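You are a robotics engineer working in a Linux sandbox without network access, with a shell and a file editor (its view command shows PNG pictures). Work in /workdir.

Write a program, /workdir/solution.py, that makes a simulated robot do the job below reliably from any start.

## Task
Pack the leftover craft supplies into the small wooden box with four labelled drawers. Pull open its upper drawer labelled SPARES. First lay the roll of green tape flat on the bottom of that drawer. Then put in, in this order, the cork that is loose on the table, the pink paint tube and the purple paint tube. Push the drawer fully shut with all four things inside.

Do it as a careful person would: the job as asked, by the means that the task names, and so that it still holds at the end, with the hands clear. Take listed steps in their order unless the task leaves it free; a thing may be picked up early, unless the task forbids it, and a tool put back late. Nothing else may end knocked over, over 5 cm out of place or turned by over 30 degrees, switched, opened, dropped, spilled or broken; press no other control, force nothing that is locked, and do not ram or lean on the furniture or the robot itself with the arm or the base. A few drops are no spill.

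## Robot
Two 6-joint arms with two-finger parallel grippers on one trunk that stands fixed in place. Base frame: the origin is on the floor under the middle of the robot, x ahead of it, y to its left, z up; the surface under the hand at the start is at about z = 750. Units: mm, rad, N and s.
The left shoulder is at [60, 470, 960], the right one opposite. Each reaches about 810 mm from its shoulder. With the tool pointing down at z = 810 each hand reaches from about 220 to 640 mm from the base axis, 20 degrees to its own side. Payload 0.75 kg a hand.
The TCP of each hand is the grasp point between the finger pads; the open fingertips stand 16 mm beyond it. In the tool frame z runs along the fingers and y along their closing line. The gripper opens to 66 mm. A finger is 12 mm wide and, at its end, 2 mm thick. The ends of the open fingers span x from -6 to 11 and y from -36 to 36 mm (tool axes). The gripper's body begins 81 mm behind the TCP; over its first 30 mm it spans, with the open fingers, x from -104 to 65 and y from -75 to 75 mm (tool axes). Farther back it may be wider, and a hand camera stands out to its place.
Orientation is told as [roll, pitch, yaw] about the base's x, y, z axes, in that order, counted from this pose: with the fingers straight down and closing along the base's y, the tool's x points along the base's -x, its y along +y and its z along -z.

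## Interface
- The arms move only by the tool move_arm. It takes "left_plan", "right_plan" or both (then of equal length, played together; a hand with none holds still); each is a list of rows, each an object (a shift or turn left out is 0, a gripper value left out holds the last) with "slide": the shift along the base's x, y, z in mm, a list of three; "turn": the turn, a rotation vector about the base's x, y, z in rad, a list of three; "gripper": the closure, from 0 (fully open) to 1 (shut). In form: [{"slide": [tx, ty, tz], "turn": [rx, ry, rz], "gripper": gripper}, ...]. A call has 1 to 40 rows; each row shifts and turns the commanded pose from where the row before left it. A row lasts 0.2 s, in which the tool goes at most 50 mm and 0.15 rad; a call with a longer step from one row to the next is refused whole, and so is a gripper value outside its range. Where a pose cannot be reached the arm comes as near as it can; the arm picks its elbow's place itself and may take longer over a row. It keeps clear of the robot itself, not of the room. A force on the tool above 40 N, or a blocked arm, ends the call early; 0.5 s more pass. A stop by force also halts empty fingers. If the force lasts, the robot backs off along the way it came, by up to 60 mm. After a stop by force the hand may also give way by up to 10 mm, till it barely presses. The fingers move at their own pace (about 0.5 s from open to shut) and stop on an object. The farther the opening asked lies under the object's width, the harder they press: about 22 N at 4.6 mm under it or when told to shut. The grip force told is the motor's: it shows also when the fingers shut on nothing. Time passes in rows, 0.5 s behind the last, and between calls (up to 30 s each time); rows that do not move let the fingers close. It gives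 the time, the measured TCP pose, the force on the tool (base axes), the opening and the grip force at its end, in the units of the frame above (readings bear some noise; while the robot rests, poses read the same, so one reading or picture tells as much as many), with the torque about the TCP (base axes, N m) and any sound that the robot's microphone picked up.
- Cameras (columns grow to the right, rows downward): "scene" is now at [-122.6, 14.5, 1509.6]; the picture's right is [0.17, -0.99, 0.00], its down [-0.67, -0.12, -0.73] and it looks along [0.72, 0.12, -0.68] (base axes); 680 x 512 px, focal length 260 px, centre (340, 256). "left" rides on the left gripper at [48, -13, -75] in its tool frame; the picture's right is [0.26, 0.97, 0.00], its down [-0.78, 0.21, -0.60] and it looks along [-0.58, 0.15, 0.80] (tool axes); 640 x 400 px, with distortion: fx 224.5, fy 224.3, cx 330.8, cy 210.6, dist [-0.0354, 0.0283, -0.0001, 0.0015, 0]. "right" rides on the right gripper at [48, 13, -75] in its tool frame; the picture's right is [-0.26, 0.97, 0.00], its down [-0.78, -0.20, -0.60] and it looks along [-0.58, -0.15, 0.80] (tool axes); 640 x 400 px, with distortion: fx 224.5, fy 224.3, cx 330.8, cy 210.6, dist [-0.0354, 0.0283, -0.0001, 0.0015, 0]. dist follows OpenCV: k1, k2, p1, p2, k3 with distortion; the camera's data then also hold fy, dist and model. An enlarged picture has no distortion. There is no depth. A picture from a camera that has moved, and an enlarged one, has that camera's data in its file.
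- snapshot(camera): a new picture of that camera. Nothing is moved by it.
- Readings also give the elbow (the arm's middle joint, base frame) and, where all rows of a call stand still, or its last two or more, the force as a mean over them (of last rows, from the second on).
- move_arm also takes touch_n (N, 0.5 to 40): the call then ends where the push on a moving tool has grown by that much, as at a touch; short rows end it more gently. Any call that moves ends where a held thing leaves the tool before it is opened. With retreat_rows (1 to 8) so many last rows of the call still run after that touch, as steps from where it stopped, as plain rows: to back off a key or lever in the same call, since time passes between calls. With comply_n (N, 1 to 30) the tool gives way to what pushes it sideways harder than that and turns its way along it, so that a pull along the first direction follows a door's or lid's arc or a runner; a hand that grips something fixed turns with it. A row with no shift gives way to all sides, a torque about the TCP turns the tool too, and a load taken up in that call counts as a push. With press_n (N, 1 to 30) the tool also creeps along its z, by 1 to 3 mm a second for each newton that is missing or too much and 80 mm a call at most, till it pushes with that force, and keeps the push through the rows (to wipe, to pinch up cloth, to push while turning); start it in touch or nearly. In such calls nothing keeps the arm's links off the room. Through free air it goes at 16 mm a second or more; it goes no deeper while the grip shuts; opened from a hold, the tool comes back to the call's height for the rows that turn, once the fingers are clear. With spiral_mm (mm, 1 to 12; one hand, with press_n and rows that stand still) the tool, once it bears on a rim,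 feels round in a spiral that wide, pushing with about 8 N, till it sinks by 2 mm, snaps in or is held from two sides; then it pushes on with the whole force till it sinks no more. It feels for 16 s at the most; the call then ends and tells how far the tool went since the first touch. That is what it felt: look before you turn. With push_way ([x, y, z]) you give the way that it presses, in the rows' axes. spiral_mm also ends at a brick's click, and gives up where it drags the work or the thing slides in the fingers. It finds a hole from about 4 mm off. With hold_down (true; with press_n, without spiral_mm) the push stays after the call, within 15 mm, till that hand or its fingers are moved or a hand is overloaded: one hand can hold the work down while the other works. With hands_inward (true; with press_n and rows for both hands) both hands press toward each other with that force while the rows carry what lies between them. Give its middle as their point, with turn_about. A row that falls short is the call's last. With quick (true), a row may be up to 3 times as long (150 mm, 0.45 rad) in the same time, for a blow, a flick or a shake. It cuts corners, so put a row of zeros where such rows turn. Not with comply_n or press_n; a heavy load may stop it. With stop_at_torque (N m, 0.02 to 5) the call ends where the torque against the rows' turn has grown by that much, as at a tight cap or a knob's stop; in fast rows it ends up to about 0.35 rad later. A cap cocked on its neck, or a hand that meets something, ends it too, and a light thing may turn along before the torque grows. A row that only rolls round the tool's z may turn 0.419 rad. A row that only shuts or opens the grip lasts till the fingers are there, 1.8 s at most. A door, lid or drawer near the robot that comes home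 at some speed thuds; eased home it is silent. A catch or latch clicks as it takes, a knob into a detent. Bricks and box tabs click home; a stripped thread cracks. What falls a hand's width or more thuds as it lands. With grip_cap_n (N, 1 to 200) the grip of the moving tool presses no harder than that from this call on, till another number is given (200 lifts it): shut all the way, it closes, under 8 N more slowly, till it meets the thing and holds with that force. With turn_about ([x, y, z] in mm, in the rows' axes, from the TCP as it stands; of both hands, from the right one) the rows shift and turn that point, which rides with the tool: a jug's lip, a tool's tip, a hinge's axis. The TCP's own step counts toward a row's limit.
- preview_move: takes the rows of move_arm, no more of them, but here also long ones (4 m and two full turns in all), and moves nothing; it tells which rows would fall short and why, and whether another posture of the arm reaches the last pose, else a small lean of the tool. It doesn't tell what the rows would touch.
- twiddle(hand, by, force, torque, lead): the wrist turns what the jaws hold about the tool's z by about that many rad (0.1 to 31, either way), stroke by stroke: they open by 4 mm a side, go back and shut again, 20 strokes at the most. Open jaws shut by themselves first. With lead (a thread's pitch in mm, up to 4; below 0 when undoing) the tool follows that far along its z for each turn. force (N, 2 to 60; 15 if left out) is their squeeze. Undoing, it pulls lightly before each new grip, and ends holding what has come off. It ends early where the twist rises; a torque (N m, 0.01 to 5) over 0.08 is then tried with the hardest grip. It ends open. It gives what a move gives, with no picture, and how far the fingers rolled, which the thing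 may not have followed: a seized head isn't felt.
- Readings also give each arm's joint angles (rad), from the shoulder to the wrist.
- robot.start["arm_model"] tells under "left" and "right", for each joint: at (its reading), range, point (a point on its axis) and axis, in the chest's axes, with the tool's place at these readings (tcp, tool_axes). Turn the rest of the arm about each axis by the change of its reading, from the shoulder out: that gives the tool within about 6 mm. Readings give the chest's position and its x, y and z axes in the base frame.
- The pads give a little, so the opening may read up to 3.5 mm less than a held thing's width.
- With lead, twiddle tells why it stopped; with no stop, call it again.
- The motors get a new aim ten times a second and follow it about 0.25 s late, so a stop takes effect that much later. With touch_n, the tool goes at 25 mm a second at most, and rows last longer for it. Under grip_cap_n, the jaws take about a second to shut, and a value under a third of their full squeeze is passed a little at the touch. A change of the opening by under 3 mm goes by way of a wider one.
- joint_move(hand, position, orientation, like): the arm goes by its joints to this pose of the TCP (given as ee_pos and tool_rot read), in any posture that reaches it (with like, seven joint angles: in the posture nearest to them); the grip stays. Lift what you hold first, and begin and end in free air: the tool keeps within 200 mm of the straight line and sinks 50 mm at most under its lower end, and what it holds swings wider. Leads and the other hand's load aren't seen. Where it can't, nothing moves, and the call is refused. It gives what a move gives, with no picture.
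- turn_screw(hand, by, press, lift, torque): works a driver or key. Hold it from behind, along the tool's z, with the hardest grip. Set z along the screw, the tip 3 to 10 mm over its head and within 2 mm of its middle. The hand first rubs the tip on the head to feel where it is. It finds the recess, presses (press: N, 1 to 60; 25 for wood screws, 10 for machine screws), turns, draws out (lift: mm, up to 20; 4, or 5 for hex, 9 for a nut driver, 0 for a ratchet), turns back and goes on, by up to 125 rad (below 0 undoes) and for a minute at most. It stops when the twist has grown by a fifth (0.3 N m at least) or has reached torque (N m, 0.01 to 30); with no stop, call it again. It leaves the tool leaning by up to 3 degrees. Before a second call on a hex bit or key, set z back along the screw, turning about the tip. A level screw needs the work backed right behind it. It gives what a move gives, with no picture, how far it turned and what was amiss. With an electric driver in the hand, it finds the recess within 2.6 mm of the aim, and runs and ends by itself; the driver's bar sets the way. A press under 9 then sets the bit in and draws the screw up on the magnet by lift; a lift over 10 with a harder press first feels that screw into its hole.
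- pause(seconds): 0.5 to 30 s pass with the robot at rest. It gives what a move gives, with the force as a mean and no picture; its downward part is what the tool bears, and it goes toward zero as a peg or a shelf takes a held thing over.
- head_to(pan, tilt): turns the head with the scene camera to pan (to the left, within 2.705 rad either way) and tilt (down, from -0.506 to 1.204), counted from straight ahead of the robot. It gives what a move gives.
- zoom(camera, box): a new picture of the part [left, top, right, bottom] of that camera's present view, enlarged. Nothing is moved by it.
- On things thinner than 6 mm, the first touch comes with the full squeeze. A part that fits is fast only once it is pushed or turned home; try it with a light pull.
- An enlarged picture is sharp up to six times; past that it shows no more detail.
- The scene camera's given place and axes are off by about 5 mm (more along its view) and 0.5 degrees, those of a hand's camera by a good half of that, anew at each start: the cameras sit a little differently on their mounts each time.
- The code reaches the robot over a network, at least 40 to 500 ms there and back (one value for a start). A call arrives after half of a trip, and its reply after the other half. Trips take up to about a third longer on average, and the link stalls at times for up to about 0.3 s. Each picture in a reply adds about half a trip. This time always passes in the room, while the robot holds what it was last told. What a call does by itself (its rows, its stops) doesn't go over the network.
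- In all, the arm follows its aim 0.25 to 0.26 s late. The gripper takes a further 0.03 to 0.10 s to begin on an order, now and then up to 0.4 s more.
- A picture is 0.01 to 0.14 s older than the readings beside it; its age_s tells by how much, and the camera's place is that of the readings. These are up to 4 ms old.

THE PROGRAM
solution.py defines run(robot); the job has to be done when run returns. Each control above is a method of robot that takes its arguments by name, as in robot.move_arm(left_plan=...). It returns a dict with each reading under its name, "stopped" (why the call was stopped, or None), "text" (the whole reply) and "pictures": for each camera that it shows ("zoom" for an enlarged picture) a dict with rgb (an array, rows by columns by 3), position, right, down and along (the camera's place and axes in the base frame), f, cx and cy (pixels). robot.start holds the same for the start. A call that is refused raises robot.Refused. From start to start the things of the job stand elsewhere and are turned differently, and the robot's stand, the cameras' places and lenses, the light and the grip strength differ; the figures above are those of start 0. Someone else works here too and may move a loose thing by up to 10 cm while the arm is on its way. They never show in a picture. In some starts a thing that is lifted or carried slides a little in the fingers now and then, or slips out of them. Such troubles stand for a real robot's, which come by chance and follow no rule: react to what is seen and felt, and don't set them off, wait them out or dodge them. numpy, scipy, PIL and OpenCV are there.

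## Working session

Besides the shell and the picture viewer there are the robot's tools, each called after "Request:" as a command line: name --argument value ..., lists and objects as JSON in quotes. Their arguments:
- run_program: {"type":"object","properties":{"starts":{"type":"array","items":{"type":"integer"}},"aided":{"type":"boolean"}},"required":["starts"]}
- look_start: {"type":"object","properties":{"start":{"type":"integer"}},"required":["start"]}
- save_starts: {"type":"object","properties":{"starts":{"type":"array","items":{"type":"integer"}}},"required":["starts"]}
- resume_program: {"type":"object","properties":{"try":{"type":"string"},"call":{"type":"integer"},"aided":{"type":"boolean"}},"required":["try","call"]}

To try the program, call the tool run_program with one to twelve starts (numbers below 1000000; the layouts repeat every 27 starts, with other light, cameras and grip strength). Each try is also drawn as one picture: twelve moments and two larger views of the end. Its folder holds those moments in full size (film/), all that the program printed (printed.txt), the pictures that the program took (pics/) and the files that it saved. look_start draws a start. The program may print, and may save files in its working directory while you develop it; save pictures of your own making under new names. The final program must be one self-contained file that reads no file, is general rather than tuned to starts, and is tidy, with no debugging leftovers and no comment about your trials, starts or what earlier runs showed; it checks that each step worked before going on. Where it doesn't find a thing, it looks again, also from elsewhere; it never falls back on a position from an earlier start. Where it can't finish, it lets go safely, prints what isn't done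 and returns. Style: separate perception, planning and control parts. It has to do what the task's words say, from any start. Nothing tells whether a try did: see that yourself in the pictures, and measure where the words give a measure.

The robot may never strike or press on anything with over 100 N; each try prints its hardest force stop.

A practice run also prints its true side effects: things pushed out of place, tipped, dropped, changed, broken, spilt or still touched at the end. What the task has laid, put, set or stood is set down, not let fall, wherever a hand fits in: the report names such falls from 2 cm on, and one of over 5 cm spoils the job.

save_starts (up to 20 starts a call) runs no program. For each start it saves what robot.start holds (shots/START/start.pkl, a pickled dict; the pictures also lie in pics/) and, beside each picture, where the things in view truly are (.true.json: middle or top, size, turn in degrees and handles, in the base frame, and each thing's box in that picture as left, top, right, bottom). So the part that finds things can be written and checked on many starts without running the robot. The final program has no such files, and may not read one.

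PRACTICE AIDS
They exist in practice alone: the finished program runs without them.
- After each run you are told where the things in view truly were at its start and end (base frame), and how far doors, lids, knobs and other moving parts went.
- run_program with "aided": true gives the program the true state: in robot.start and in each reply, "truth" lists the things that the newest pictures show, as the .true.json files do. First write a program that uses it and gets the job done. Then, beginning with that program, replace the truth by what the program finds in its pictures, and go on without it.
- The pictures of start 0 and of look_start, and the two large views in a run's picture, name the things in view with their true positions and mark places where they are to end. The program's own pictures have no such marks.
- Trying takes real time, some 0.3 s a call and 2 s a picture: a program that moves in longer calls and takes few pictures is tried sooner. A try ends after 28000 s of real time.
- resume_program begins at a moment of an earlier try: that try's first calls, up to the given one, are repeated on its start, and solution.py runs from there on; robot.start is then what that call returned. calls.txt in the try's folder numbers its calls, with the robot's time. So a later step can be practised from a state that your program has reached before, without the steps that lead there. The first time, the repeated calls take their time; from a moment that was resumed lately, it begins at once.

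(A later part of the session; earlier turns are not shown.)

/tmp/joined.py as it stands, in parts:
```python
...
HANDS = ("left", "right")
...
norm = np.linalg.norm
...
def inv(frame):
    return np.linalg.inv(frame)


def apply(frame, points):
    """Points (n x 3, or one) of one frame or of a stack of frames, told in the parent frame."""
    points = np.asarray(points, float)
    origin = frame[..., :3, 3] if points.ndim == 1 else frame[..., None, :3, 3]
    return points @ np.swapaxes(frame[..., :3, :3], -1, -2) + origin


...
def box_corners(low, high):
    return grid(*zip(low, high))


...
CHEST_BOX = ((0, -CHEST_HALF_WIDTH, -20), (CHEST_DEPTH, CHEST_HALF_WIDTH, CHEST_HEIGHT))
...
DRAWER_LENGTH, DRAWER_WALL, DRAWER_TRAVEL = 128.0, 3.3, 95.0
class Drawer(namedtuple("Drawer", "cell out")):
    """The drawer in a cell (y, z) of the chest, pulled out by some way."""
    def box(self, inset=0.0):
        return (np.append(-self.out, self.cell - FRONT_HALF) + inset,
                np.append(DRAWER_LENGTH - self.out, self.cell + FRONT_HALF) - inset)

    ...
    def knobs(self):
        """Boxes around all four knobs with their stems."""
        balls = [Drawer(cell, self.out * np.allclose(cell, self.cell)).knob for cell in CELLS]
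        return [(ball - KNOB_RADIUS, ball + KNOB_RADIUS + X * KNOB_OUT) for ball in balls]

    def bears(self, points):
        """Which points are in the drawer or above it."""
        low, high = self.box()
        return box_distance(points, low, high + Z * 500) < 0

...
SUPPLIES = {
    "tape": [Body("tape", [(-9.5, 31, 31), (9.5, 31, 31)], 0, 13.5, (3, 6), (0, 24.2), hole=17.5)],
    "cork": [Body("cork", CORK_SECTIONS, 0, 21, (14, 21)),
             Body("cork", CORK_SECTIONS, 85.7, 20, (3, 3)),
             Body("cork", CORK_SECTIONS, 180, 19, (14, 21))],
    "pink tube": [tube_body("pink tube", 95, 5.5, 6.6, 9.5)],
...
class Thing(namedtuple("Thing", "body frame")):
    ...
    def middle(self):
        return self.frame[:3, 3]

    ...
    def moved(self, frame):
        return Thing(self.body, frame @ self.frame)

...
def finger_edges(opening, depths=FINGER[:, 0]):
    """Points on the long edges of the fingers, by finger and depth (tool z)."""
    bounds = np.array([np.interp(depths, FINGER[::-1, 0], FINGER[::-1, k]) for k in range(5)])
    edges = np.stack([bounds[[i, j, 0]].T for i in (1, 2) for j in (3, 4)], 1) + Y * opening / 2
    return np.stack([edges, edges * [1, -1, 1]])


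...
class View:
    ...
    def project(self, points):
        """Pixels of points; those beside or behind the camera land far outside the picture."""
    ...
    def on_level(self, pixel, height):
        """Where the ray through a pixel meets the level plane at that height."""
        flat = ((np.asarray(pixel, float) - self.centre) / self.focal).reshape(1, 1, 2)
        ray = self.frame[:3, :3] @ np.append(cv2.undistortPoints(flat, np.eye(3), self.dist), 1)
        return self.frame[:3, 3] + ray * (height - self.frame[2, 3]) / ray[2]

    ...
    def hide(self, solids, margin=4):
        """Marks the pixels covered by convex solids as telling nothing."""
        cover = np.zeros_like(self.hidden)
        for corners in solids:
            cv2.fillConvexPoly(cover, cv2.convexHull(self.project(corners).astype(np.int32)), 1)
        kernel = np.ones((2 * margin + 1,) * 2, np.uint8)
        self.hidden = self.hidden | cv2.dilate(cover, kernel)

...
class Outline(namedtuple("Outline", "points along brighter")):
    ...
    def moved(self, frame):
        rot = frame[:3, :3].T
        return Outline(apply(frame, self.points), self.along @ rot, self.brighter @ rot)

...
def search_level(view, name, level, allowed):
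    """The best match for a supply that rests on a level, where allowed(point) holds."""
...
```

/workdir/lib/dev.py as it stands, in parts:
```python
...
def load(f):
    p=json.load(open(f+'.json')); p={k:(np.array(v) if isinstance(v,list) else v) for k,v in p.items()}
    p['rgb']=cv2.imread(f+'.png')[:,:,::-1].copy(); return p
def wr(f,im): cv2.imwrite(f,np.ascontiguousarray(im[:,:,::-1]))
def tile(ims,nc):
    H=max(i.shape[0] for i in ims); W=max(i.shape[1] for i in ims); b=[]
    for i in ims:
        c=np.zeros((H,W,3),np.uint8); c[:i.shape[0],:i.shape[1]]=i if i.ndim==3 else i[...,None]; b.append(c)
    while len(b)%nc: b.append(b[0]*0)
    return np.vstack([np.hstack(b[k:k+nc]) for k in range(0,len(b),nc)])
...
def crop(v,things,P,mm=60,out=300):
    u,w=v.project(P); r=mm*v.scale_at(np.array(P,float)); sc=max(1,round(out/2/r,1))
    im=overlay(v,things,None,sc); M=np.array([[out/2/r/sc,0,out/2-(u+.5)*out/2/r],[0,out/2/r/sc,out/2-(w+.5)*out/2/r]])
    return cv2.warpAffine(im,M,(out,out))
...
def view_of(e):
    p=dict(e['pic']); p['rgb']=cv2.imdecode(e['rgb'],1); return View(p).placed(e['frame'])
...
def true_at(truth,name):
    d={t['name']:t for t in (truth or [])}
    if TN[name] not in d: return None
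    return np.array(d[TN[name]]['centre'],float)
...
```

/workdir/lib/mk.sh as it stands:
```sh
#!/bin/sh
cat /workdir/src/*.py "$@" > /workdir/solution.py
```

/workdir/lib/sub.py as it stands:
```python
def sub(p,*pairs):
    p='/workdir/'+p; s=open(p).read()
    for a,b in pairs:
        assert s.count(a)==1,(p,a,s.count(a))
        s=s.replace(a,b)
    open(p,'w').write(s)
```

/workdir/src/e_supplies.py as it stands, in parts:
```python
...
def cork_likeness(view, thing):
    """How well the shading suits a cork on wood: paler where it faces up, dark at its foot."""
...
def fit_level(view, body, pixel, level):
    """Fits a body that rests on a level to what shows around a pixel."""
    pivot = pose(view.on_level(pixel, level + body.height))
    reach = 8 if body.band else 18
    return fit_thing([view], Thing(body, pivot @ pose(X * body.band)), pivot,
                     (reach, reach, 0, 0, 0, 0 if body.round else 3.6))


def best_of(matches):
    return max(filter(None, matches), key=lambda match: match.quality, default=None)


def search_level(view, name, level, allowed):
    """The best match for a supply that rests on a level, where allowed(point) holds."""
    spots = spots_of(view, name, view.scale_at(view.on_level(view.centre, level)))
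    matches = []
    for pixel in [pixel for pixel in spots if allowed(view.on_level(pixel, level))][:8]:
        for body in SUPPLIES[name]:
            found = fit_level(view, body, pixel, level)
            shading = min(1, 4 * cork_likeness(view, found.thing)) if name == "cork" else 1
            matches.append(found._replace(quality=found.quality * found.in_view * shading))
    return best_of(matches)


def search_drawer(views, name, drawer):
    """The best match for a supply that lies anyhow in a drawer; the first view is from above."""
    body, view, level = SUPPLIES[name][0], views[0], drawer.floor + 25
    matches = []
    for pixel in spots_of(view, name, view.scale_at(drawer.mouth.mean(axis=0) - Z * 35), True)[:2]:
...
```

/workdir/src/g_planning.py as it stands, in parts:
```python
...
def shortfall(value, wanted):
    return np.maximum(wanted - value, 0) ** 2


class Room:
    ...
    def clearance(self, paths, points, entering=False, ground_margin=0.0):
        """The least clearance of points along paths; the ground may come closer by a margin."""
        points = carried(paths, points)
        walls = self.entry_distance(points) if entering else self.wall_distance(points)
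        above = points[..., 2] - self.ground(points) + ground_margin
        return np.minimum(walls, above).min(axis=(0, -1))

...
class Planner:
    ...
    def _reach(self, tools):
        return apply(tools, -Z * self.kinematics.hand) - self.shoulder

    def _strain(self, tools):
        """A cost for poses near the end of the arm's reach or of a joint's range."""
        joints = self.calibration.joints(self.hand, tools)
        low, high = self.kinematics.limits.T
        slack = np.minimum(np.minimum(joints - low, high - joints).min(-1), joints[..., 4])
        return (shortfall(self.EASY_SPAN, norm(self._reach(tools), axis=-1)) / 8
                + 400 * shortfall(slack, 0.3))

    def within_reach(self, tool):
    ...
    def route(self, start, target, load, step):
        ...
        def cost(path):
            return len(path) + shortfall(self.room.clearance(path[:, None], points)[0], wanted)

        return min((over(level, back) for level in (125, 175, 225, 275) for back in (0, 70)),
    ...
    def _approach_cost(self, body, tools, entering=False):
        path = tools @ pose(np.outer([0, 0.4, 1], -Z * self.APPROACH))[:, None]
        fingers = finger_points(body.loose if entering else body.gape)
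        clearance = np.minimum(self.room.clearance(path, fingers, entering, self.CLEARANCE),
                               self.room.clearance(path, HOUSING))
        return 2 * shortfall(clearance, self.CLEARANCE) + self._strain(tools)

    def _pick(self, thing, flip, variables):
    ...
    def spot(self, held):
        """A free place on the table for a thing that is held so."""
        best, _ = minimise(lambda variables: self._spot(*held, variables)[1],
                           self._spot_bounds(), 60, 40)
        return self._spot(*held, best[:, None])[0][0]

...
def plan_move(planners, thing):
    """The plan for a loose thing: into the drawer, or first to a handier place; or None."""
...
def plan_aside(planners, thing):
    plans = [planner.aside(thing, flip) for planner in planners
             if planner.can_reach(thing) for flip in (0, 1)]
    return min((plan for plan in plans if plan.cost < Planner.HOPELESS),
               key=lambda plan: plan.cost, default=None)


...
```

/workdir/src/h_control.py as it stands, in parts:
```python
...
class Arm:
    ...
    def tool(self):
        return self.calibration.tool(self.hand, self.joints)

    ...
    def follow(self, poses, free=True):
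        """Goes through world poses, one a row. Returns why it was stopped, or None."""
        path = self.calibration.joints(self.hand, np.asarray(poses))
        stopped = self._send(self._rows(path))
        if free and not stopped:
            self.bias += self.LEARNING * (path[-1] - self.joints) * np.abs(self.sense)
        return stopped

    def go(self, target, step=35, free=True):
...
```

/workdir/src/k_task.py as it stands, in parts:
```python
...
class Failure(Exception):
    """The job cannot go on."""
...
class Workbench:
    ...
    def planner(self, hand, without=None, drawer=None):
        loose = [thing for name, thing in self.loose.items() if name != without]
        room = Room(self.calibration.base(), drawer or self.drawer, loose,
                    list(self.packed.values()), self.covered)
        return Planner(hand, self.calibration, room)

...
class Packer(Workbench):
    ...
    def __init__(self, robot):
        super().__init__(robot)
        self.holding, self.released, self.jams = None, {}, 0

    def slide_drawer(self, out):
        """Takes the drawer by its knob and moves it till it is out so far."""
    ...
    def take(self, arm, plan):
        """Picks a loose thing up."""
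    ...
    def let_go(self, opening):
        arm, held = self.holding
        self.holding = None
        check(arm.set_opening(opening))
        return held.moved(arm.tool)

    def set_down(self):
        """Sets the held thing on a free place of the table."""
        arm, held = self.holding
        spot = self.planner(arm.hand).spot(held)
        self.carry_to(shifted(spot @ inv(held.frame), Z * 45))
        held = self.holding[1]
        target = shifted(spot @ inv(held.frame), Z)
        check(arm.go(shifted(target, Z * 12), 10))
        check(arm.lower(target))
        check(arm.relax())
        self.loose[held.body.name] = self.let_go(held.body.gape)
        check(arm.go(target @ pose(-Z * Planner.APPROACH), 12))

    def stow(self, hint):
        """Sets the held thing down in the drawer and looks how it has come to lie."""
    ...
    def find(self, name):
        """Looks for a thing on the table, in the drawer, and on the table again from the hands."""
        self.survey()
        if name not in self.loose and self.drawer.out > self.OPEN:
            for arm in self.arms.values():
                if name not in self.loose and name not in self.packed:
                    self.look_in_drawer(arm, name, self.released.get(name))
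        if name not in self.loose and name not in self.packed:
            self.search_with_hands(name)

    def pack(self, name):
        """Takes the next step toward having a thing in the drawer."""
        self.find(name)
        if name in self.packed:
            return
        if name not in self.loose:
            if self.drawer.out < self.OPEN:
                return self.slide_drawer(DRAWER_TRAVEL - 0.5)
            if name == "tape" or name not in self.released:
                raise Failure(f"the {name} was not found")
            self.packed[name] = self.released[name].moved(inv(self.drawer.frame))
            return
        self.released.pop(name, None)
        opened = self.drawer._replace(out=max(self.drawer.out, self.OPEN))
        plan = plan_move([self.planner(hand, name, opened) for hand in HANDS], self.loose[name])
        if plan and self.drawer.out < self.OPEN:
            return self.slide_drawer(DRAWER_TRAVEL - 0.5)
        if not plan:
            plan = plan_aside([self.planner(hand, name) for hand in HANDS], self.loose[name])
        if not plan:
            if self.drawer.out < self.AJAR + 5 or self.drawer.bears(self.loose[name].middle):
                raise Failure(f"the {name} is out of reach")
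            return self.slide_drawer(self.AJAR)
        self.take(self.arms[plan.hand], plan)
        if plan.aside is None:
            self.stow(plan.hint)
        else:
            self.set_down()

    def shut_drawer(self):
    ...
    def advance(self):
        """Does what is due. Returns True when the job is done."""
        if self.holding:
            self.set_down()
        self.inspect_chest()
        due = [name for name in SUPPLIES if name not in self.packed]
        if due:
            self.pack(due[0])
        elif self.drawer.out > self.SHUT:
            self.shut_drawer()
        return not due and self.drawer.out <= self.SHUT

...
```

```bash
cd /workdir; cp -r src src_019; cat > /tmp/ed.py <<'E'
exec(open('lib/sub.py').read())
sub('src/e_supplies.py',('''    for pixel in [pixel for pixel in spots if allowed(view.on_level(pixel, level))][:8]:
        for body in SUPPLIES[name]:
            found = fit_level(view, body, pixel, level)
            shading = min(1, 4 * cork_likeness(view, found.thing)) if name == "cork" else 1
            matches.append(found._replace(quality=found.quality * found.in_view * shading))
    return best_of(matches)
''','''    for pixel in [pixel for pixel in spots if allowed(view.on_level(pixel, level))][:8]:
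        fits = [fit_level(view, body, pixel, level) for body in SUPPLIES[name]]
        shading = 1
        if name == "cork":
            shading = min(1, 4 * max(cork_likeness(view, found.thing) for found in fits))
        for found in fits:
            # A lying cork has one more freedom by which to suit the picture.
            handicap = 0.95 if name == "cork" and not found.thing.body.round else 1
            quality = found.quality * found.in_view * shading * handicap
            matches.append(found._replace(quality=quality))
    return best_of(matches)
'''))
sub('src/g_planning.py',('''        """A cost for poses near the end of the arm's reach or of a joint's range."""
        joints = self.calibration.joints(self.hand, tools)
        low, high = self.kinematics.limits.T
        slack = np.minimum(np.minimum(joints - low, high - joints).min(-1), joints[..., 4])
        return (shortfall(self.EASY_SPAN, norm(self._reach(tools), axis=-1)) / 8
                + 400 * shortfall(slack, 0.3))
''','''        """A cost for poses near the end of the reach, a joint's stop or a straight wrist."""
        joints = self.calibration.joints(self.hand, tools)
        low, high = self.kinematics.limits.T
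        slack, bend = np.minimum(joints - low, high - joints).min(-1), joints[..., 4]
        return (shortfall(self.EASY_SPAN, norm(self._reach(tools), axis=-1)) / 8
                + 400 * shortfall(slack, 0.3) + 4000 * shortfall(np.minimum(slack, bend - 0.2), 0.13))
'''),
('''            return len(path) + shortfall(self.room.clearance(path[:, None], points)[0], wanted)
''','''            return (len(path) + self._strain(path).max()
                    + shortfall(self.room.clearance(path[:, None], points)[0], wanted))
'''),
('''        return 2 * shortfall(clearance, self.CLEARANCE) + self._strain(tools)
''','''        return 2 * shortfall(clearance, self.CLEARANCE) + self._strain(path[::2]).max(axis=0)
'''))
sub('src/h_control.py',('''        if free and not stopped:
            self.bias += self.LEARNING * (path[-1] - self.joints) * np.abs(self.sense)
        return stopped
''','''        if stopped or not free:
            return stopped
        self.bias += self.LEARNING * np.clip(path[-1] - self.joints, -0.03, 0.03) * abs(self.sense)
        return "the hand fell short" if norm(self.tool[:3, 3] - poses[-1][:3, 3]) > 45 else None
'''))
sub('src/k_task.py',('''        self.find(name)
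        if name in self.packed:
            return
        if name not in self.loose:
            if self.drawer.out < self.OPEN:
                return self.slide_drawer(DRAWER_TRAVEL - 0.5)
            if name == "tape" or name not in self.released:
                raise Failure(f"the {name} was not found")
            self.packed[name] = self.released[name].moved(inv(self.drawer.frame))
            return
        self.released.pop(name, None)
        opened = self.drawer._replace(out=max(self.drawer.out, self.OPEN))
        plan = plan_move([self.planner(hand, name, opened) for hand in HANDS], self.loose[name])
        if plan and self.drawer.out < self.OPEN:
            return self.slide_drawer(DRAWER_TRAVEL - 0.5)
        if not plan:
            plan = plan_aside([self.planner(hand, name) for hand in HANDS], self.loose[name])
        if not plan:
            if self.drawer.out < self.AJAR + 5 or self.drawer.bears(self.loose[name].middle):
                raise Failure(f"the {name} is out of reach")
            return self.slide_drawer(self.AJAR)
        self.take(self.arms[plan.hand], plan)
        if plan.aside is None:
            self.stow(plan.hint)
        else:
            self.set_down()
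''','''        self.find(name)
        if name in self.packed:
            return
        thing, plan = self.loose.get(name), None
        if thing:
            planners = [self.planner(hand, name) for hand in HANDS]
            plan = self.is_open and plan_move(planners, thing) or plan_aside(planners, thing)
        inside = thing or self.released.get(name)
        if plan:
            self.take(self.arms[plan.hand], plan)
            self.released.pop(name, None)
            if plan.aside is None:
                self.stow(plan.hint)
            else:
                self.set_down()
        elif inside and name != "tape" and self.drawer.bears(inside.middle):
            self.packed[name] = inside.moved(inv(self.drawer.frame))
        elif self.is_open:
            self.slide_drawer(self.AJAR)
            self.under_drawer = name
        else:
            raise Failure(f"the {name} was not found within reach")
'''),
('''        self.holding, self.released, self.jams = None, {}, 0
''','''        self.holding, self.released, self.under_drawer, self.jams = None, {}, None, 0

    @property
    def is_open(self):
        return self.drawer.out > self.OPEN
'''),
('''        if name not in self.loose and self.drawer.out > self.OPEN:''','''        if name not in self.loose and self.is_open:'''),
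('''        spot = self.planner(arm.hand).spot(held)
''','''        spot = self.planner(arm.hand, drawer=self.drawer._replace(out=DRAWER_TRAVEL)).spot(held)
'''),
('''        self.loose[held.body.name] = self.let_go(held.body.gape)
''','''        self.loose[held.body.name], self.under_drawer = self.let_go(held.body.gape), None
'''),
('''        if due:
            self.pack(due[0])
''','''        if due and not self.is_open and self.under_drawer != due[0]:
            self.slide_drawer(DRAWER_TRAVEL - 0.5)
        elif due:
            self.pack(due[0])
'''))
E
python /tmp/ed.py; ls shots | tr '\n' ' '; (OMP_NUM_THREADS=1 python lib/seq.py 0 2 4 6 8 10 12 14 > /tmp/seqa.txt 2>&1 &) ; OMP_NUM_THREADS=1 timeout 560 python lib/seq.py 1 3 5 7 9 11 13 > /tmp/seqb.txt 2>&1; cat /tmp/seqa.txt /tmp/seqb.txt | sed -E 's/ at .*//; s/ +/ /g; s/ tube//' | paste -sd'|' | sed 's/|start/\nstart/g; s/ place / /g; s/ plan / /g; s/ steep [0-9.]*//g; s/ lean [0-9]*//g'
```

```text
0 1 10 11 12 13 14 15 16 17 18 19 2 20 21 22 23 24 25 26 3 4 5 6 7 8 9 start 0 chest [530. 100.]| tape left 4.2 3.9 fall 8.9| cork left 4.3 3.0 fall 4.7| pink aside right 0.7 [-205.86 -39.74]| pink left 7.2 6.4 fall 8.5| purple aside right 0.7 [-207.11 -41.37]| purple left 9.3 7.1 fall 11.0
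start 2 chest [580. 50.]| tape left 13.7 12.3 fall 15.0| cork left 17.7 16.0 fall 20.4| pink right 18.8 15.8 fall 16.0| purple right 20.1 16.3 fall 15.2
start 4 chest [580. 100.]| tape left 6.1 5.5 fall 10.6| cork left 12.5 10.4 fall 17.9| pink aside right 0.6 [-255.78 -43.89]| pink left 10.0 8.2 fall 10.1| purple aside right 0.6 [-254.88 -43.84]| purple left 11.9 10.1 fall 12.1
start 1 chest [530. 50.]| tape left 9.2 9.0 fall 12.6| cork left 5.9 4.2 fall 6.3| pink right 7.0 5.7 fall 9.1| purple right 10.2 8.7 fall 13.0
start 3 chest [580. 50.]| tape left 13.8 12.3 fall 14.9| cork left 17.5 15.8 fall 20.1| pink right 18.2 15.4 fall 15.3| purple right 18.9 15.8 fall 15.7
start 5 chest [530. 0.]| tape right 9.2 4.9 fall 10.4| cork aside left 0.0 [-200.09 -0.03]| cork right 4.3 3.0 fall 4.0| pink right 7.2 6.4 fall 8.4| purple right 8.1 6.9 fall 11.0
start 7 chest [530. 50.]| tape right 5.6 5.1 fall 10.0| cork left 12.1 11.1 fall 18.3| pink right 8.4 6.3 fall 9.6| purple right 9.4 7.6 fall 10.3
start 9 chest [530. 0.]| tape left 16.0 14.4 fall 15.1| cork left 14.0 12.6 fall 18.9| pink right 5.6 4.6 fall 8.7| purple right 11.2 10.0 fall 15.0
start 11 chest [530. 50.]| tape left 5.9 5.2 fall 10.2| cork left 10.4 8.4 fall 8.0| pink right 8.0 5.8 fall 8.4| purple right 9.9 8.5 fall 12.0
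start 13 chest [530. 50.]| tape left 9.5 8.5 fall 12.0| cork left 5.5 4.1 fall 6.2| pink right 9.8 7.8 fall 12.1| purple right 10.6 9.0 fall 13.0
```

```bash
cd /workdir; cat > /tmp/ed.py <<'E'
exec(open('lib/sub.py').read())
sub('src/k_task.py',('''            self.released.pop(name, None)
            if plan.aside is None:''','''            if plan.aside is None:'''),
('''        if thing:
            planners =''','''        if thing:
            self.released.pop(name, None)
            planners ='''),
('''            self.slide_drawer(self.AJAR)
            self.under_drawer = name
''','''            self.under_drawer = name
            self.slide_drawer(self.AJAR)
'''))
E
python /tmp/ed.py
cat > lib/corkfp.py <<'E'
exec(open('lib/dev.py').read())
for d in sorted(glob.glob('runs/018_*'))+sorted(glob.glob('runs/019_*')):
    L=pickle.load(open(d+'/log.pkl','rb')); res=[]; k=0
    S=[e for e in L if e['tag'].startswith('survey')]; H=[e for e in L if e['tag'].startswith('search_with')]
    for e in S[:2]+S[-2:]+H[:3]:
        v=view_of(e); dr=Drawer(*e['drawer']); base=inv(e['base'])
        v.hide([np.maximum(box_corners(*b),(-999,-999,0)) for b in [CHEST_BOX,dr.box()]+dr.knobs()])
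        if e['cam']!='zoom':
            h=e['cam']; v.hide(apply(e['tools'][h],finger_edges(e['open'][h])[:,:4]).reshape(2,-1,3),3)
        for n in SUPPLIES:
            c=true_at(e['truth'],n)
            if c is not None and c[2]<790:
                p=apply(e['base'],c); r={'tape':(33,33,12),'cork':(28,28,20)}.get(n,(52,16,9)); v.hide([box_corners(p-r,p+r)])
        f=search_level(v,'cork',0,lambda p:apply(base,p)[0]>150 and p[0]<130 and abs(p[1])<600)
        res.append('%s%.2f'%(e['cam'][0],f.quality if f else 0)+(str(f.thing.middle[:2].round()) if f and f.quality>.36 else ''))
    print(d[5:],*res,flush=True)
E
OMP_NUM_THREADS=1 timeout 570 python lib/corkfp.py;  cat /tmp/seqa.txt | sed -E 's/ at .*//; s/ +/ /g; s/ tube//' | paste -sd'|' | sed 's/|start/\nstart/g; s/ place / /g; s/ plan / /g; s/ steep [0-9.]*//g; s/ lean [0-9]*//g' | tail -n +4
```

```text
018_start100 z0.15 z0.23 z0.17 z0.46[  96. -454.]
018_start101 z0.07 z0.30 z0.06 z0.30
018_start102 z0.18 z0.27 z0.13 z0.25
018_start103 z0.07 z0.28 z0.05 z0.27
018_start104 z0.18 z0.11 z0.35 z0.17
018_start105 z0.08 z0.24 z0.12 z0.23
018_start106 z0.06 z0.23 z0.07 z0.21
018_start107 z0.19 z0.31 z0.16 z0.22
018_start108 z0.12 z0.27 z0.13 z0.28
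018_start109 z0.14 z0.25 z0.07 z0.25
018_start110 z0.29 z0.34 z0.19 z0.21
018_start116 z0.08 z0.24 z0.12 z0.26
019_start111 z0.23 z0.28 z0.24 z0.23
019_start112 z0.22 z0.16 z0.36[-327.  226.] z0.17 l0.62[-70.  39.] l0.38[-120.  385.]
019_start113 z0.16 z0.20 z0.22 z0.20
019_start114 z0.19 z0.20 z0.25 z0.21 l0.53[-85.  11.] l0.25 l0.27
019_start115 z0.23 z0.28 z0.09 z0.24
019_start117 z0.23 z0.23 z0.25 z0.22
019_start118 z0.22 z0.22 z0.23 z0.38[-345.    4.]
019_start119 z0.18 z0.24 z0.19 z0.49[ -39. -149.]
start 6 chest [580. 50.]| tape left 13.7 12.3 fall 15.0| cork left 16.8 14.6 fall 18.3| pink right 18.6 14.0 fall 12.9| purple right 19.4 15.9 fall 16.0
start 8 chest [480. 50.]| tape left 4.2 3.9 fall 8.9| cork left 5.5 2.2 fall 2.6| pink right 7.3 6.3 fall 9.7| purple right 7.6 6.6 fall 9.5
start 10 chest [580. 50.]| tape left 13.9 12.3 fall 14.1| cork left 19.2 11.4 fall 17.9| pink right 15.9 11.7 fall 12.7| purple right 18.9 15.1 fall 15.6
start 12 chest [530. 0.]| tape right 12.6 5.5 fall 11.1| cork aside left 0.0 [-200.14 -0.12]| cork right 3.3 2.0 fall 3.5| pink right 7.3 6.5 fall 9.2| purple right 7.8 6.6 fall 9.9
start 14 chest [480. 100.]| tape left 1.9 1.8 fall 2.7| cork left 4.7 2.8 fall 3.2| pink right 6.0 4.0 fall 7.4| purple right 12.5 11.3 fall 14.3
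```

```bash
cd /workdir; cat > /tmp/v.py <<'E'
exec(open('lib/dev.py').read())
ims=[]
for d,k,p in (('018_start100',-1,(96,-454,10)),('019_start119',-1,(-39,-149,10)),('019_start118',-1,(-345,4,10)),('019_start112',-2,(-327,226,10))):
    L=pickle.load(open('runs/'+d+'/log.pkl','rb')); e=[e for e in L if e['tag'].startswith('survey')][k]; v=view_of(e)
    F=[fit_level(v,b,v.project(np.array(p,float)),0) for b in SUPPLIES['cork']]
    print(d,[('%.2f %.2f'%(f.quality,cork_likeness(v,f.thing))) for f in F])
    ims.append(crop(v,[best_of(F).thing],p,90,260))
wr('view/a.png',tile(ims,4))
E
python /tmp/v.py
```

```text
018_start100 ['0.73 0.03', '0.73 0.09', '0.71 0.03']
019_start119 ['0.57 0.02', '0.72 0.08', '0.59 0.04']
019_start118 ['0.59 0.02', '0.69 0.01', '0.61 0.01']
019_start112 ['0.56 0.04', '0.61 0.00', '0.55 0.06']
```

View /workdir/view/a.png

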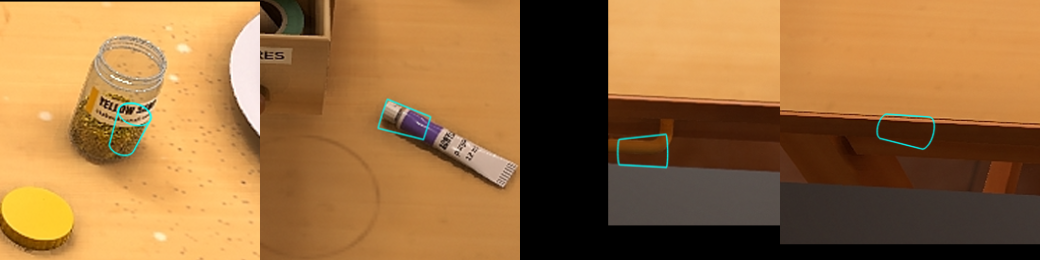

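```bash
cd /workdir; cat > /tmp/ed.py <<'E'
exec(open('lib/sub.py').read())
sub('src/e_supplies.py',('''        fits = [fit_level(view, body, pixel, level) for body in SUPPLIES[name]]
        shading = 1
        if name == "cork":
            shading = min(1, 4 * max(cork_likeness(view, found.thing) for found in fits))
        for found in fits:
            # A lying cork has one more freedom by which to suit the picture.
            handicap = 0.95 if name == "cork" and not found.thing.body.round else 1
            quality = found.quality * found.in_view * shading * handicap
            matches.append(found._replace(quality=quality))
''','''        # A lying posture is handicapped, as it has one more freedom by which to suit the picture.
        found = max((fit_level(view, body, pixel, level) for body in SUPPLIES[name]),
                    key=lambda fit: fit.quality * fit.in_view * (1 if fit.thing.body.round else 0.95))
        shading = min(1, 4 * cork_likeness(view, found.thing)) if name == "cork" else 1
        matches.append(found._replace(quality=found.quality * found.in_view * shading))
'''))
E
python /tmp/ed.py; lib/mk.sh lib/trace.py lib/faults.py; (OMP_NUM_THREADS=1 python lib/corkfp.py > /tmp/fp.txt 2>&1 &)
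```

```text
(no output)
```

Request:
run_program --starts '[114,112,120,121,122,123,124,125]' --aided true

```text
start 114: the program ran to its end; ended at 406 s after 225 calls; force stops 0; side effects: none; picture: runs/020_start114/film.png
truly, at the start (base frame, mm): spares drawer middle [644.0, -1.0, 867.0], slid to 0.0 (shut 0.0, open 95.0); insulating tape middle [393.0, 269.0, 759.0], turned 14.0 degrees; bottle cork middle [468.0, 160.0, 766.0], turned 126.0 degrees; pink paint tube middle [534.0, -149.0, 754.0], turned -90.0 degrees; purple paint tube middle [503.0, -240.0, 755.0], turned -90.0 degrees; pink paint tube cap middle [490.0, -149.0, 757.0], turned -90.0 degrees; purple paint tube cap middle [459.0, -240.0, 758.0], turned -90.0 degrees; tubes drawer middle [644.0, 101.0, 867.0], slid to 0.0 (shut 0.0, open 95.0)
truly, at the end (base frame, mm): spares drawer middle [630.0, -1.0, 867.0], slid to 13.7 (shut 0.0, open 95.0); insulating tape middle [609.0, 2.0, 854.0], turned -121.0 degrees; bottle cork middle [608.0, 0.0, 861.0], turned -38.0 degrees; pink paint tube middle [540.0, -97.0, 754.0], turned 39.0 degrees; purple paint tube middle [503.0, -240.0, 755.0], turned -90.0 degrees
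truly, parts that move: spares drawer slides from 0 (shut) to 95 (open) mm: 0 at the start, 0 to 93.6 on the way, 13.7 at the end; tubes drawer slides from 0 (shut) to 95 (open) mm: 0 at the start, 0 to 0.1 on the way, 0.1 at the end; small-tools drawer slides from 0 (shut) to 320 (open) mm: 0 at the start, 0 to 0 on the way, 0 at the end; kitchen scale tare button slides from 0 (shut) to 2 (open) mm: -0 at the start, -0 to -0 on the way, -0 at the end; corks drawer slides from 0 (shut) to 95 (open) mm: 0 at the start, 0 to 0 on the way, 0 at the end; sticks drawer slides from 0 (shut) to 95 (open) mm: 0 at the start, 0 to 0 on the way, 0 at the end; dial turns from 0 (shut) to 355 (open) degrees: 0 at the start, 0 to 0 on the way, 0 at the end
drop tape [-63. -33. 219.]
looking again: the tape has left the fingers
drop cork [-198.   13.  127.]
looking again: the cork has left the fingers
drop pink tube [ -88. -196.   89.]
looking again: the pink tube has left the fingers
Stopped, as the pink tube was not found within reach. Not done: the pink tube is not in the drawer; the purple tube is not in the drawer; the drawer is not shut
real 630 s, cpu 97 s

start 112: the program ran to its end; ended at 756 s after 472 calls; force stops 0; side effects: tube pink is still touched; tube pink/cap is still touched; picture: runs/020_start112/film.png
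truly, at the start (base frame, mm): spares drawer middle [644.0, 49.0, 867.0], slid to 0.0 (shut 0.0, open 95.0); insulating tape middle [308.0, 203.0, 759.0], turned -8.0 degrees; bottle cork middle [515.0, 139.0, 766.0], turned -130.0 degrees; pink paint tube middle [534.0, -99.0, 754.0], turned -90.0 degrees; purple paint tube middle [504.0, -190.0, 755.0], turned -90.0 degrees; purple paint tube cap middle [459.0, -190.0, 758.0], turned -90.0 degrees; pink paint tube cap middle [490.0, -99.0, 757.0], turned -90.0 degrees; tubes drawer middle [644.0, 151.0, 867.0], slid to 0.0 (shut 0.0, open 95.0); kitchen scale tare button middle [572.0, 320.0, 769.0], slid to -0.0 (shut 0.0, open 2.0); mini drawer chest middle [650.0, 100.0, 835.0], turned -90.0 degrees
truly, at the end (base frame, mm): spares drawer middle [547.0, 51.0, 867.0], slid to 95.0 (shut 0.0, open 95.0); insulating tape middle [532.0, 48.0, 854.0], turned 63.0 degrees; mini spares top [549.0, 51.0, 844.0], turned -91.0 degrees; bottle cork middle [535.0, 49.0, 862.0], turned 27.0 degrees; pink paint tube middle [336.0, 29.0, 808.0], turned 172.0 degrees; purple paint tube middle [504.0, -190.0, 755.0], turned -90.0 degrees; pink paint tube cap middle [342.0, 73.0, 809.0], turned 172.0 degrees; small-tools drawer middle [477.0, 160.0, 647.0], slid to 0.0 (shut 0.0, open 320.0); purple paint tube cap middle [459.0, -190.0, 758.0], turned -90.0 degrees; sticks drawer middle [642.0, 50.0, 785.0], slid to 0.1 (shut 0.0, open 95.0); corks drawer middle [644.0, 151.0, 785.0], slid to 0.0 (shut 0.0, open 95.0); tubes drawer middle [643.0, 151.0, 867.0], slid to 0.1 (shut 0.0, open 95.0); mini drawer chest middle [649.0, 101.0, 835.0], turned -91.0 degrees; mixing cup middle [735.0, -105.0, 780.0], turned -90.0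 degrees; kitchen scale middle [655.0, 380.0, 759.0], turned -87.0 degrees; yellow sand jar lid middle [595.0, -275.0, 755.0], turned -90.0 degrees
truly, parts that move: spares drawer slides from 0 (shut) to 95 (open) mm: 0 at the start, 0 to 95 on the way, 95 at the end; tubes drawer slides from 0 (shut) to 95 (open) mm: 0 at the start, 0 to 0.1 on the way, 0.1 at the end; kitchen scale tare button slides from 0 (shut) to 2 (open) mm: -0 at the start, -0 to -0 on the way, -0 at the end; small-tools drawer slides from 0 (shut) to 320 (open) mm: 0 at the start, 0 to 0 on the way, 0 at the end; corks drawer slides from 0 (shut) to 95 (open) mm: 0 at the start, 0 to 0 on the way, 0 at the end; sticks drawer slides from 0 (shut) to 95 (open) mm: 0 at the start, 0 to 0.1 on the way, 0.1 at the end; dial turns from 0 (shut) to 355 (open) degrees: 0 at the start, 0 to 0 on the way, 0 at the end
drop cork [-67.  41. 181.]
looking again: the cork has left the fingers
drop pink tube [-148. -182.  122.]
looking again: the pink tube has left the fingers
looking again: the hand is held back
looking again: the hand is held back
looking again: the hand is held back
looking again: the hand is held back
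looking again: the hand is held back
looking again: the hand is held back
looking again: the hand is held back
looking again: the hand is held back
looking again: the hand is held back
looking again: the hand is held back
looking again: the hand is held back
looking again: the hand is held back
looking again: the hand is held back
looking again: the hand is held back
looking again: the hand is held back
looking again: the hand is held back
looking again: the hand is held back
looking again: the hand is held back
looking again: the hand is held back
looking again: the hand is held back
looking again: the hand is held back
looking again: the hand is held back
looking again: the hand is held back
looking again: the hand is held back
looking again: the hand is held back
looking again: the hand is held back
looking again: the hand is held back
looking again: the hand is held back
looking again: the hand is held back
looking again: the hand is held back
Stopped, as there were too many setbacks. Not done: the pink tube is not in the drawer; the purple tube is not in the drawer; the drawer is not shut
real 1183 s, cpu 129 s

start 120: the program ran to its end; ended at 599 s after 305 calls; force stops 0; side effects: none; picture: runs/020_start120/film.png
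truly, at the start (base frame, mm): spares drawer middle [594.0, -51.0, 867.0], slid to 0.0 (shut 0.0, open 95.0); insulating tape middle [346.0, 140.0, 759.0], turned 162.0 degrees; bottle cork middle [361.0, 238.0, 766.0], turned -3.0 degrees; pink paint tube middle [484.0, -199.0, 754.0], turned -90.0 degrees; purple paint tube middle [453.0, -290.0, 755.0], turned -90.0 degrees; pink paint tube cap middle [440.0, -199.0, 757.0], turned -90.0 degrees; purple paint tube cap middle [409.0, -290.0, 758.0], turned -90.0 degrees; tubes drawer middle [594.0, 51.0, 867.0], slid to 0.0 (shut 0.0, open 95.0); mini drawer chest middle [600.0, 0.0, 835.0], turned -90.0 degrees; kitchen scale tare button middle [522.0, 220.0, 769.0], slid to -0.0 (shut 0.0, open 2.0); corks drawer middle [594.0, 51.0, 785.0], slid to 0.0 (shut 0.0, open 95.0)
truly, at the end (base frame, mm): spares drawer middle [595.0, -50.0, 867.0], slid to -0.0 (shut 0.0, open 95.0); insulating tape middle [595.0, -58.0, 854.0], turned -63.0 degrees; bottle cork middle [592.0, -59.0, 861.0], turned 164.0 degrees; pink paint tube middle [603.0, -28.0, 867.0], turned 102.0 degrees; purple paint tube middle [610.0, -42.0, 873.0], turned 75.0 degrees; yellow sand jar lid middle [545.0, -375.0, 755.0], turned -90.0 degrees; yellow sand jar middle [625.0, -435.0, 789.0], turned -98.0 degrees
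truly, parts that move: spares drawer slides from 0 (shut) to 95 (open) mm: 0 at the start, 0 to 94.4 on the way, -0 at the end; tubes drawer slides from 0 (shut) to 95 (open) mm: 0 at the start, 0 to 0.1 on the way, 0.1 at the end; kitchen scale tare button slides from 0 (shut) to 2 (open) mm: -0 at the start, -0 to -0 on the way, -0 at the end; corks drawer slides from 0 (shut) to 95 (open) mm: 0 at the start, 0 to 0.1 on the way, 0.1 at the end; sticks drawer slides from 0 (shut) to 95 (open) mm: 0 at the start, 0 to 0 on the way, 0 at the end; dial turns from 0 (shut) to 355 (open) degrees: 0 at the start, 0 to 0 on the way, 0 at the end
drop tape [-122.   39.  279.]
looking again: the tape has left the fingers
looking again: the tape is no longer where it was
looking again: the tape is no longer where it was
looking again: the tape is no longer where it was
looking again: the tape is no longer where it was
drop pink tube [ -71. -200.  177.]
looking again: the pink tube has left the fingers
drop purple tube [-108. -286.   79.]
looking again: the purple tube has left the fingers
Done: all four things are in the drawer, and it is shut.
real 890 s, cpu 119 s

start 121: the program ran to its end; ended at 885 s after 519 calls; force stops 0; side effects: none; picture: runs/020_start121/film.png
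truly, at the start (base frame, mm): spares drawer middle [594.0, -1.0, 867.0], slid to 0.0 (shut 0.0, open 95.0); insulating tape middle [275.0, 202.0, 759.0], turned -91.0 degrees; bottle cork middle [411.0, 269.0, 766.0], turned -74.0 degrees; pink paint tube middle [484.0, -149.0, 754.0], turned -90.0 degrees; purple paint tube middle [453.0, -240.0, 755.0], turned -90.0 degrees; pink paint tube cap middle [440.0, -149.0, 757.0], turned -90.0 degrees; purple paint tube cap middle [409.0, -240.0, 758.0], turned -90.0 degrees; tubes drawer middle [594.0, 101.0, 867.0], slid to 0.0 (shut 0.0, open 95.0); mini drawer chest middle [600.0, 50.0, 835.0], turned -90.0 degrees; kitchen scale tare button middle [522.0, 270.0, 769.0], slid to -0.0 (shut 0.0, open 2.0); corks drawer middle [594.0, 101.0, 785.0], slid to 0.0 (shut 0.0, open 95.0)
truly, at the end (base frame, mm): spares drawer middle [501.0, 0.0, 867.0], slid to 92.4 (shut 0.0, open 95.0); insulating tape middle [499.0, -1.0, 854.0], turned 82.0 degrees; mini spares top [503.0, 0.0, 844.0], turned -90.0 degrees; bottle cork middle [499.0, -2.0, 868.0], turned 172.0 degrees; pink paint tube middle [496.0, -37.0, 852.0], turned -84.0 degrees; purple paint tube middle [413.0, -240.0, 755.0], turned -24.0 degrees; yellow sand jar lid middle [545.0, -325.0, 755.0], turned -90.0 degrees
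truly, parts that move: spares drawer slides from 0 (shut) to 95 (open) mm: 0 at the start, 0 to 93.3 on the way, 92.4 at the end; tubes drawer slides from 0 (shut) to 95 (open) mm: 0 at the start, 0 to 0 on the way, 0 at the end; kitchen scale tare button slides from 0 (shut) to 2 (open) mm: -0 at the start, -0 to -0 on the way, -0 at the end; corks drawer slides from 0 (shut) to 95 (open) mm: 0 at the start, 0 to 0 on the way, 0 at the end; sticks drawer slides from 0 (shut) to 95 (open) mm: 0 at the start, 0 to 0 on the way, 0 at the end; dial turns from 0 (shut) to 355 (open) degrees: 0 at the start, 0 to 0 on the way, 0 at the end
drop cork [-72.  59. 222.]
looking again: the cork has left the fingers
drop pink tube [-92. -65. 227.]
looking again: the pink tube has left the fingers
drop purple tube [ -96. -220.  227.]
looking again: the purple tube has left the fingers
looking again: the purple tube is no longer where it was
looking again: the purple tube is no longer where it was
looking again: the purple tube is no longer where it was
looking again: the purple tube is no longer where it was
looking again: the purple tube is no longer where it was
looking again: the purple tube is no longer where it was
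looking again: the purple tube is no longer where it was
looking again: the purple tube is no longer where it was
looking again: the purple tube is no longer where it was
looking again: the purple tube is no longer where it was
looking again: the purple tube is no longer where it was
looking again: the purple tube is no longer where it was
looking again: the purple tube is no longer where it was
looking again: the purple tube is no longer where it was
looking again: the purple tube is no longer where it was
looking again: the purple tube is no longer where it was
looking again: the purple tube is no longer where it was
looking again: the purple tube is no longer where it was
looking again: the purple tube is no longer where it was
looking again: the purple tube is no longer where it was
looking again: the purple tube is no longer where it was
looking again: the purple tube is no longer where it was
looking again: the purple tube is no longer where it was
looking again: the purple tube is no longer where it was
looking again: the purple tube is no longer where it was
looking again: the purple tube is no longer where it was
looking again: the purple tube is no longer where it was
looking again: the purple tube is no longer where it was
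looking again: the purple tube is no longer where it was
Stopped, as there were too many setbacks. Not done: the purple tube is not in the drawer; the drawer is not shut
real 1253 s, cpu 153 s

start 122: the program ran to its end; ended at 409 s after 204 calls; force stops 0; side effects: none; picture: runs/020_start122/film.png
truly, at the start (base frame, mm): spares drawer middle [544.0, 49.0, 867.0], slid to 0.0 (shut 0.0, open 95.0); insulating tape middle [240.0, 302.0, 759.0], turned 125.0 degrees; bottle cork middle [387.0, 130.0, 766.0], turned 62.0 degrees; pink paint tube middle [434.0, -99.0, 754.0], turned -90.0 degrees; purple paint tube middle [404.0, -190.0, 755.0], turned -90.0 degrees; pink paint tube cap middle [390.0, -99.0, 757.0], turned -90.0 degrees; purple paint tube cap middle [359.0, -190.0, 758.0], turned -90.0 degrees; tubes drawer middle [544.0, 151.0, 867.0], slid to 0.0 (shut 0.0, open 95.0); mini drawer chest middle [550.0, 100.0, 835.0], turned -90.0 degrees; corks drawer middle [544.0, 151.0, 785.0], slid to 0.0 (shut 0.0, open 95.0); sticks drawer middle [544.0, 49.0, 785.0], slid to 0.0 (shut 0.0, open 95.0); kitchen scale tare button middle [472.0, 320.0, 769.0], slid to -0.0 (shut 0.0, open 2.0); yellow sand jar lid middle [495.0, -275.0, 755.0], turned -90.0 degrees
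truly, at the end (base frame, mm): spares drawer middle [530.0, 48.0, 867.0], slid to 13.9 (shut 0.0, open 95.0); insulating tape middle [539.0, 50.0, 854.0], turned -57.0 degrees; pink paint tube middle [434.0, -99.0, 754.0], turned -90.0 degrees; purple paint tube middle [404.0, -190.0, 755.0], turned -90.0 degrees; kitchen scale tare button middle [472.0, 320.0, 769.0], slid to -0.0 (shut 0.0, open 2.0); kitchen scale middle [555.0, 380.0, 759.0], turned -87.0 degrees; plate middle [604.0, -543.0, 761.0], turned -90.0 degrees; yellow sand jar middle [575.0, -335.0, 789.0], turned -98.0 degrees; yellow sand jar lid middle [495.0, -275.0, 755.0], turned -90.0 degrees; teaspoon middle [540.0, -705.0, 757.0], turned 4.0 degrees
truly, parts that move: spares drawer slides from 0 (shut) to 95 (open) mm: 0 at the start, 0 to 95 on the way, 13.9 at the end; tubes drawer slides from 0 (shut) to 95 (open) mm: 0 at the start, 0 to 0.2 on the way, 0 at the end; corks drawer slides from 0 (shut) to 95 (open) mm: 0 at the start, 0 to 0.1 on the way, 0 at the end; sticks drawer slides from 0 (shut) to 95 (open) mm: 0 at the start, 0 to 0 on the way, 0 at the end; kitchen scale tare button slides from 0 (shut) to 2 (open) mm: -0 at the start, -0 to -0 on the way, -0 at the end; dial turns from 0 (shut) to 355 (open) degrees: 0 at the start, 0 to 0 on the way, 0 at the end
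drop tape [-214.  173.  129.]
looking again: the tape has left the fingers
drop cork [-70. -12. 223.]
looking again: the cork has left the fingers
Stopped, as the cork was not found within reach. Not done: the cork is not in the drawer; the pink tube is not in the drawer; the purple tube is not in the drawer; the drawer is not shut
real 595 s, cpu 74 s

start 123: the program ran to its end; ended at 279 s after 152 calls; force stops 0; side effects: none; picture: runs/020_start123/film.png
truly, at the start (base frame, mm): spares drawer middle [594.0, -1.0, 867.0], slid to 0.0 (shut 0.0, open 95.0); insulating tape middle [288.0, 217.0, 759.0], turned -61.0 degrees; bottle cork middle [490.0, 179.0, 766.0], turned -50.0 degrees; pink paint tube middle [484.0, -149.0, 754.0], turned -90.0 degrees; purple paint tube middle [453.0, -240.0, 755.0], turned -90.0 degrees; pink paint tube cap middle [440.0, -149.0, 757.0], turned -90.0 degrees; purple paint tube cap middle [409.0, -240.0, 758.0], turned -90.0 degrees; tubes drawer middle [594.0, 101.0, 867.0], slid to 0.0 (shut 0.0, open 95.0); mini drawer chest middle [600.0, 50.0, 835.0], turned -90.0 degrees; kitchen scale tare button middle [522.0, 270.0, 769.0], slid to -0.0 (shut 0.0, open 2.0); corks drawer middle [594.0, 101.0, 785.0], slid to 0.0 (shut 0.0, open 95.0)
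truly, at the end (base frame, mm): spares drawer middle [578.0, -1.0, 867.0], slid to 15.6 (shut 0.0, open 95.0); insulating tape middle [576.0, 1.0, 854.0], turned -41.0 degrees; bottle cork middle [478.0, 86.0, 759.0], turned -171.0 degrees; pink paint tube middle [484.0, -149.0, 754.0], turned -90.0 degrees; purple paint tube middle [453.0, -240.0, 755.0], turned -90.0 degrees; purple paint tube cap middle [409.0, -240.0, 758.0], turned -90.0 degrees; yellow sand jar lid middle [545.0, -325.0, 755.0], turned -90.0 degrees
truly, parts that move: spares drawer slides from 0 (shut) to 95 (open) mm: 0 at the start, 0 to 94.1 on the way, 15.6 at the end; tubes drawer slides from 0 (shut) to 95 (open) mm: 0 at the start, 0 to 0.1 on the way, 0.1 at the end; kitchen scale tare button slides from 0 (shut) to 2 (open) mm: -0 at the start, -0 to -0 on the way, -0 at the end; corks drawer slides from 0 (shut) to 95 (open) mm: 0 at the start, 0 to 0 on the way, 0 at the end; sticks drawer slides from 0 (shut) to 95 (open) mm: 0 at the start, 0 to 0 on the way, 0 at the end; dial turns from 0 (shut) to 355 (open) degrees: 0 at the start, 0 to 0 on the way, 0 at the end; banding wheel plate turns from 0 (shut) to 360 (open) degrees: -0 at the start, -0 to -0 on the way, -0 at the end
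drop tape [-134.   44.  218.]
looking again: the tape has left the fingers
drop cork [-52.   8. 219.]
looking again: the cork has left the fingers
Stopped, as the cork was not found within reach. Not done: the cork is not in the drawer; the pink tube is not in the drawer; the purple tube is not in the drawer; the drawer is not shut
real 439 s, cpu 51 s

start 124: the program ran to its end; ended at 574 s after 270 calls; force stops 0; side effects: tube purple was dropped, not set down; insulating tape was dropped, not set down; picture: runs/020_start124/film.png
truly, at the start (base frame, mm): spares drawer middle [594.0, -1.0, 867.0], slid to 0.0 (shut 0.0, open 95.0); insulating tape middle [303.0, 221.0, 759.0], turned 95.0 degrees; bottle cork middle [382.0, 310.0, 766.0], turned 102.0 degrees; pink paint tube middle [484.0, -149.0, 754.0], turned -90.0 degrees; purple paint tube middle [453.0, -240.0, 755.0], turned -90.0 degrees; pink paint tube cap middle [440.0, -149.0, 757.0], turned -90.0 degrees; purple paint tube cap middle [409.0, -240.0, 758.0], turned -90.0 degrees; tubes drawer middle [594.0, 101.0, 867.0], slid to 0.0 (shut 0.0, open 95.0); mini drawer chest middle [600.0, 50.0, 835.0], turned -90.0 degrees; kitchen scale tare button middle [522.0, 270.0, 769.0], slid to -0.0 (shut 0.0, open 2.0); corks drawer middle [594.0, 101.0, 785.0], slid to 0.0 (shut 0.0, open 95.0); sticks drawer middle [594.0, -1.0, 785.0], slid to 0.0 (shut 0.0, open 95.0)
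truly, at the end (base frame, mm): spares drawer middle [594.0, 0.0, 867.0], slid to 0.1 (shut 0.0, open 95.0); insulating tape middle [592.0, 9.0, 854.0], turned 58.0 degrees; bottle cork middle [589.0, 10.0, 860.0], turned 172.0 degrees; pink paint tube middle [585.0, -26.0, 852.0], turned -100.0 degrees; purple paint tube middle [602.0, -11.0, 869.0], turned -101.0 degrees; yellow sand jar lid middle [545.0, -325.0, 755.0], turned -90.0 degrees
truly, parts that move: spares drawer slides from 0 (shut) to 95 (open) mm: 0 at the start, 0 to 95 on the way, 0.1 at the end; tubes drawer slides from 0 (shut) to 95 (open) mm: 0 at the start, 0 to 0 on the way, 0 at the end; kitchen scale tare button slides from 0 (shut) to 2 (open) mm: -0 at the start, -0 to -0 on the way, -0 at the end; corks drawer slides from 0 (shut) to 95 (open) mm: 0 at the start, 0 to 0 on the way, 0 at the end; sticks drawer slides from 0 (shut) to 95 (open) mm: 0 at the start, 0 to 0 on the way, 0 at the end; dial turns from 0 (shut) to 355 (open) degrees: 0 at the start, 0 to 0 on the way, 0 at the end; banding wheel plate turns from 0 (shut) to 360 (open) degrees: -0 at the start, -0 to -0 on the way, -0 at the end
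drop tape [-199.  156.  175.]
looking again: the tape has left the fingers
drop cork [-142.  252.  116.]
looking again: the cork has left the fingers
drop pink tube [-98. -63. 231.]
looking again: the pink tube has left the fingers
drop purple tube [ -79. -208.  207.]
looking again: the purple tube has left the fingers
Done: all four things are in the drawer, and it is shut.
real 789 s, cpu 71 s

start 125: the program ran to its end; ended at 296 s after 178 calls; force stops 0; side effects: none; picture: runs/020_start125/film.png
truly, at the start (base frame, mm): spares drawer middle [594.0, -1.0, 867.0], slid to 0.0 (shut 0.0, open 95.0); insulating tape middle [262.0, 295.0, 759.0], turned 166.0 degrees; bottle cork middle [460.0, 95.0, 766.0], turned 68.0 degrees; pink paint tube middle [484.0, -149.0, 754.0], turned -90.0 degrees; purple paint tube middle [453.0, -240.0, 755.0], turned -90.0 degrees; pink paint tube cap middle [440.0, -149.0, 757.0], turned -90.0 degrees; purple paint tube cap middle [409.0, -240.0, 758.0], turned -90.0 degrees; tubes drawer middle [594.0, 101.0, 867.0], slid to 0.0 (shut 0.0, open 95.0); mini drawer chest middle [600.0, 50.0, 835.0], turned -90.0 degrees; kitchen scale tare button middle [522.0, 270.0, 769.0], slid to -0.0 (shut 0.0, open 2.0)
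truly, at the end (base frame, mm): spares drawer middle [580.0, -1.0, 867.0], slid to 13.6 (shut 0.0, open 95.0); insulating tape middle [574.0, 0.0, 854.0], turned 6.0 degrees; bottle cork middle [580.0, -1.0, 860.0], turned 32.0 degrees; pink paint tube middle [603.0, -151.0, 754.0], turned -135.0 degrees; purple paint tube middle [453.0, -240.0, 755.0], turned -90.0 degrees; purple paint tube cap middle [409.0, -240.0, 758.0], turned -90.0 degrees; yellow sand jar lid middle [545.0, -325.0, 755.0], turned -90.0 degrees; yellow sand jar middle [625.0, -385.0, 789.0], turned -98.0 degrees
truly, parts that move: spares drawer slides from 0 (shut) to 95 (open) mm: 0 at the start, 0 to 93.2 on the way, 13.6 at the end; tubes drawer slides from 0 (shut) to 95 (open) mm: 0 at the start, 0 to 0.2 on the way, 0.1 at the end; kitchen scale tare button slides from 0 (shut) to 2 (open) mm: -0 at the start, -0 to -0 on the way, -0 at the end; corks drawer slides from 0 (shut) to 95 (open) mm: 0 at the start, 0 to 0.1 on the way, 0.1 at the end; sticks drawer slides from 0 (shut) to 95 (open) mm: 0 at the start, 0 to 0 on the way, 0 at the end; dial turns from 0 (shut) to 355 (open) degrees: 0 at the start, 0 to 0 on the way, 0 at the end
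drop pink tube [ -85. -101.  231.]
looking again: the pink tube has left the fingers
Stopped, as the pink tube was not found within reach. Not done: the pink tube is not in the drawer; the purple tube is not in the drawer; the drawer is not shut
real 450 s, cpu 39 s
```

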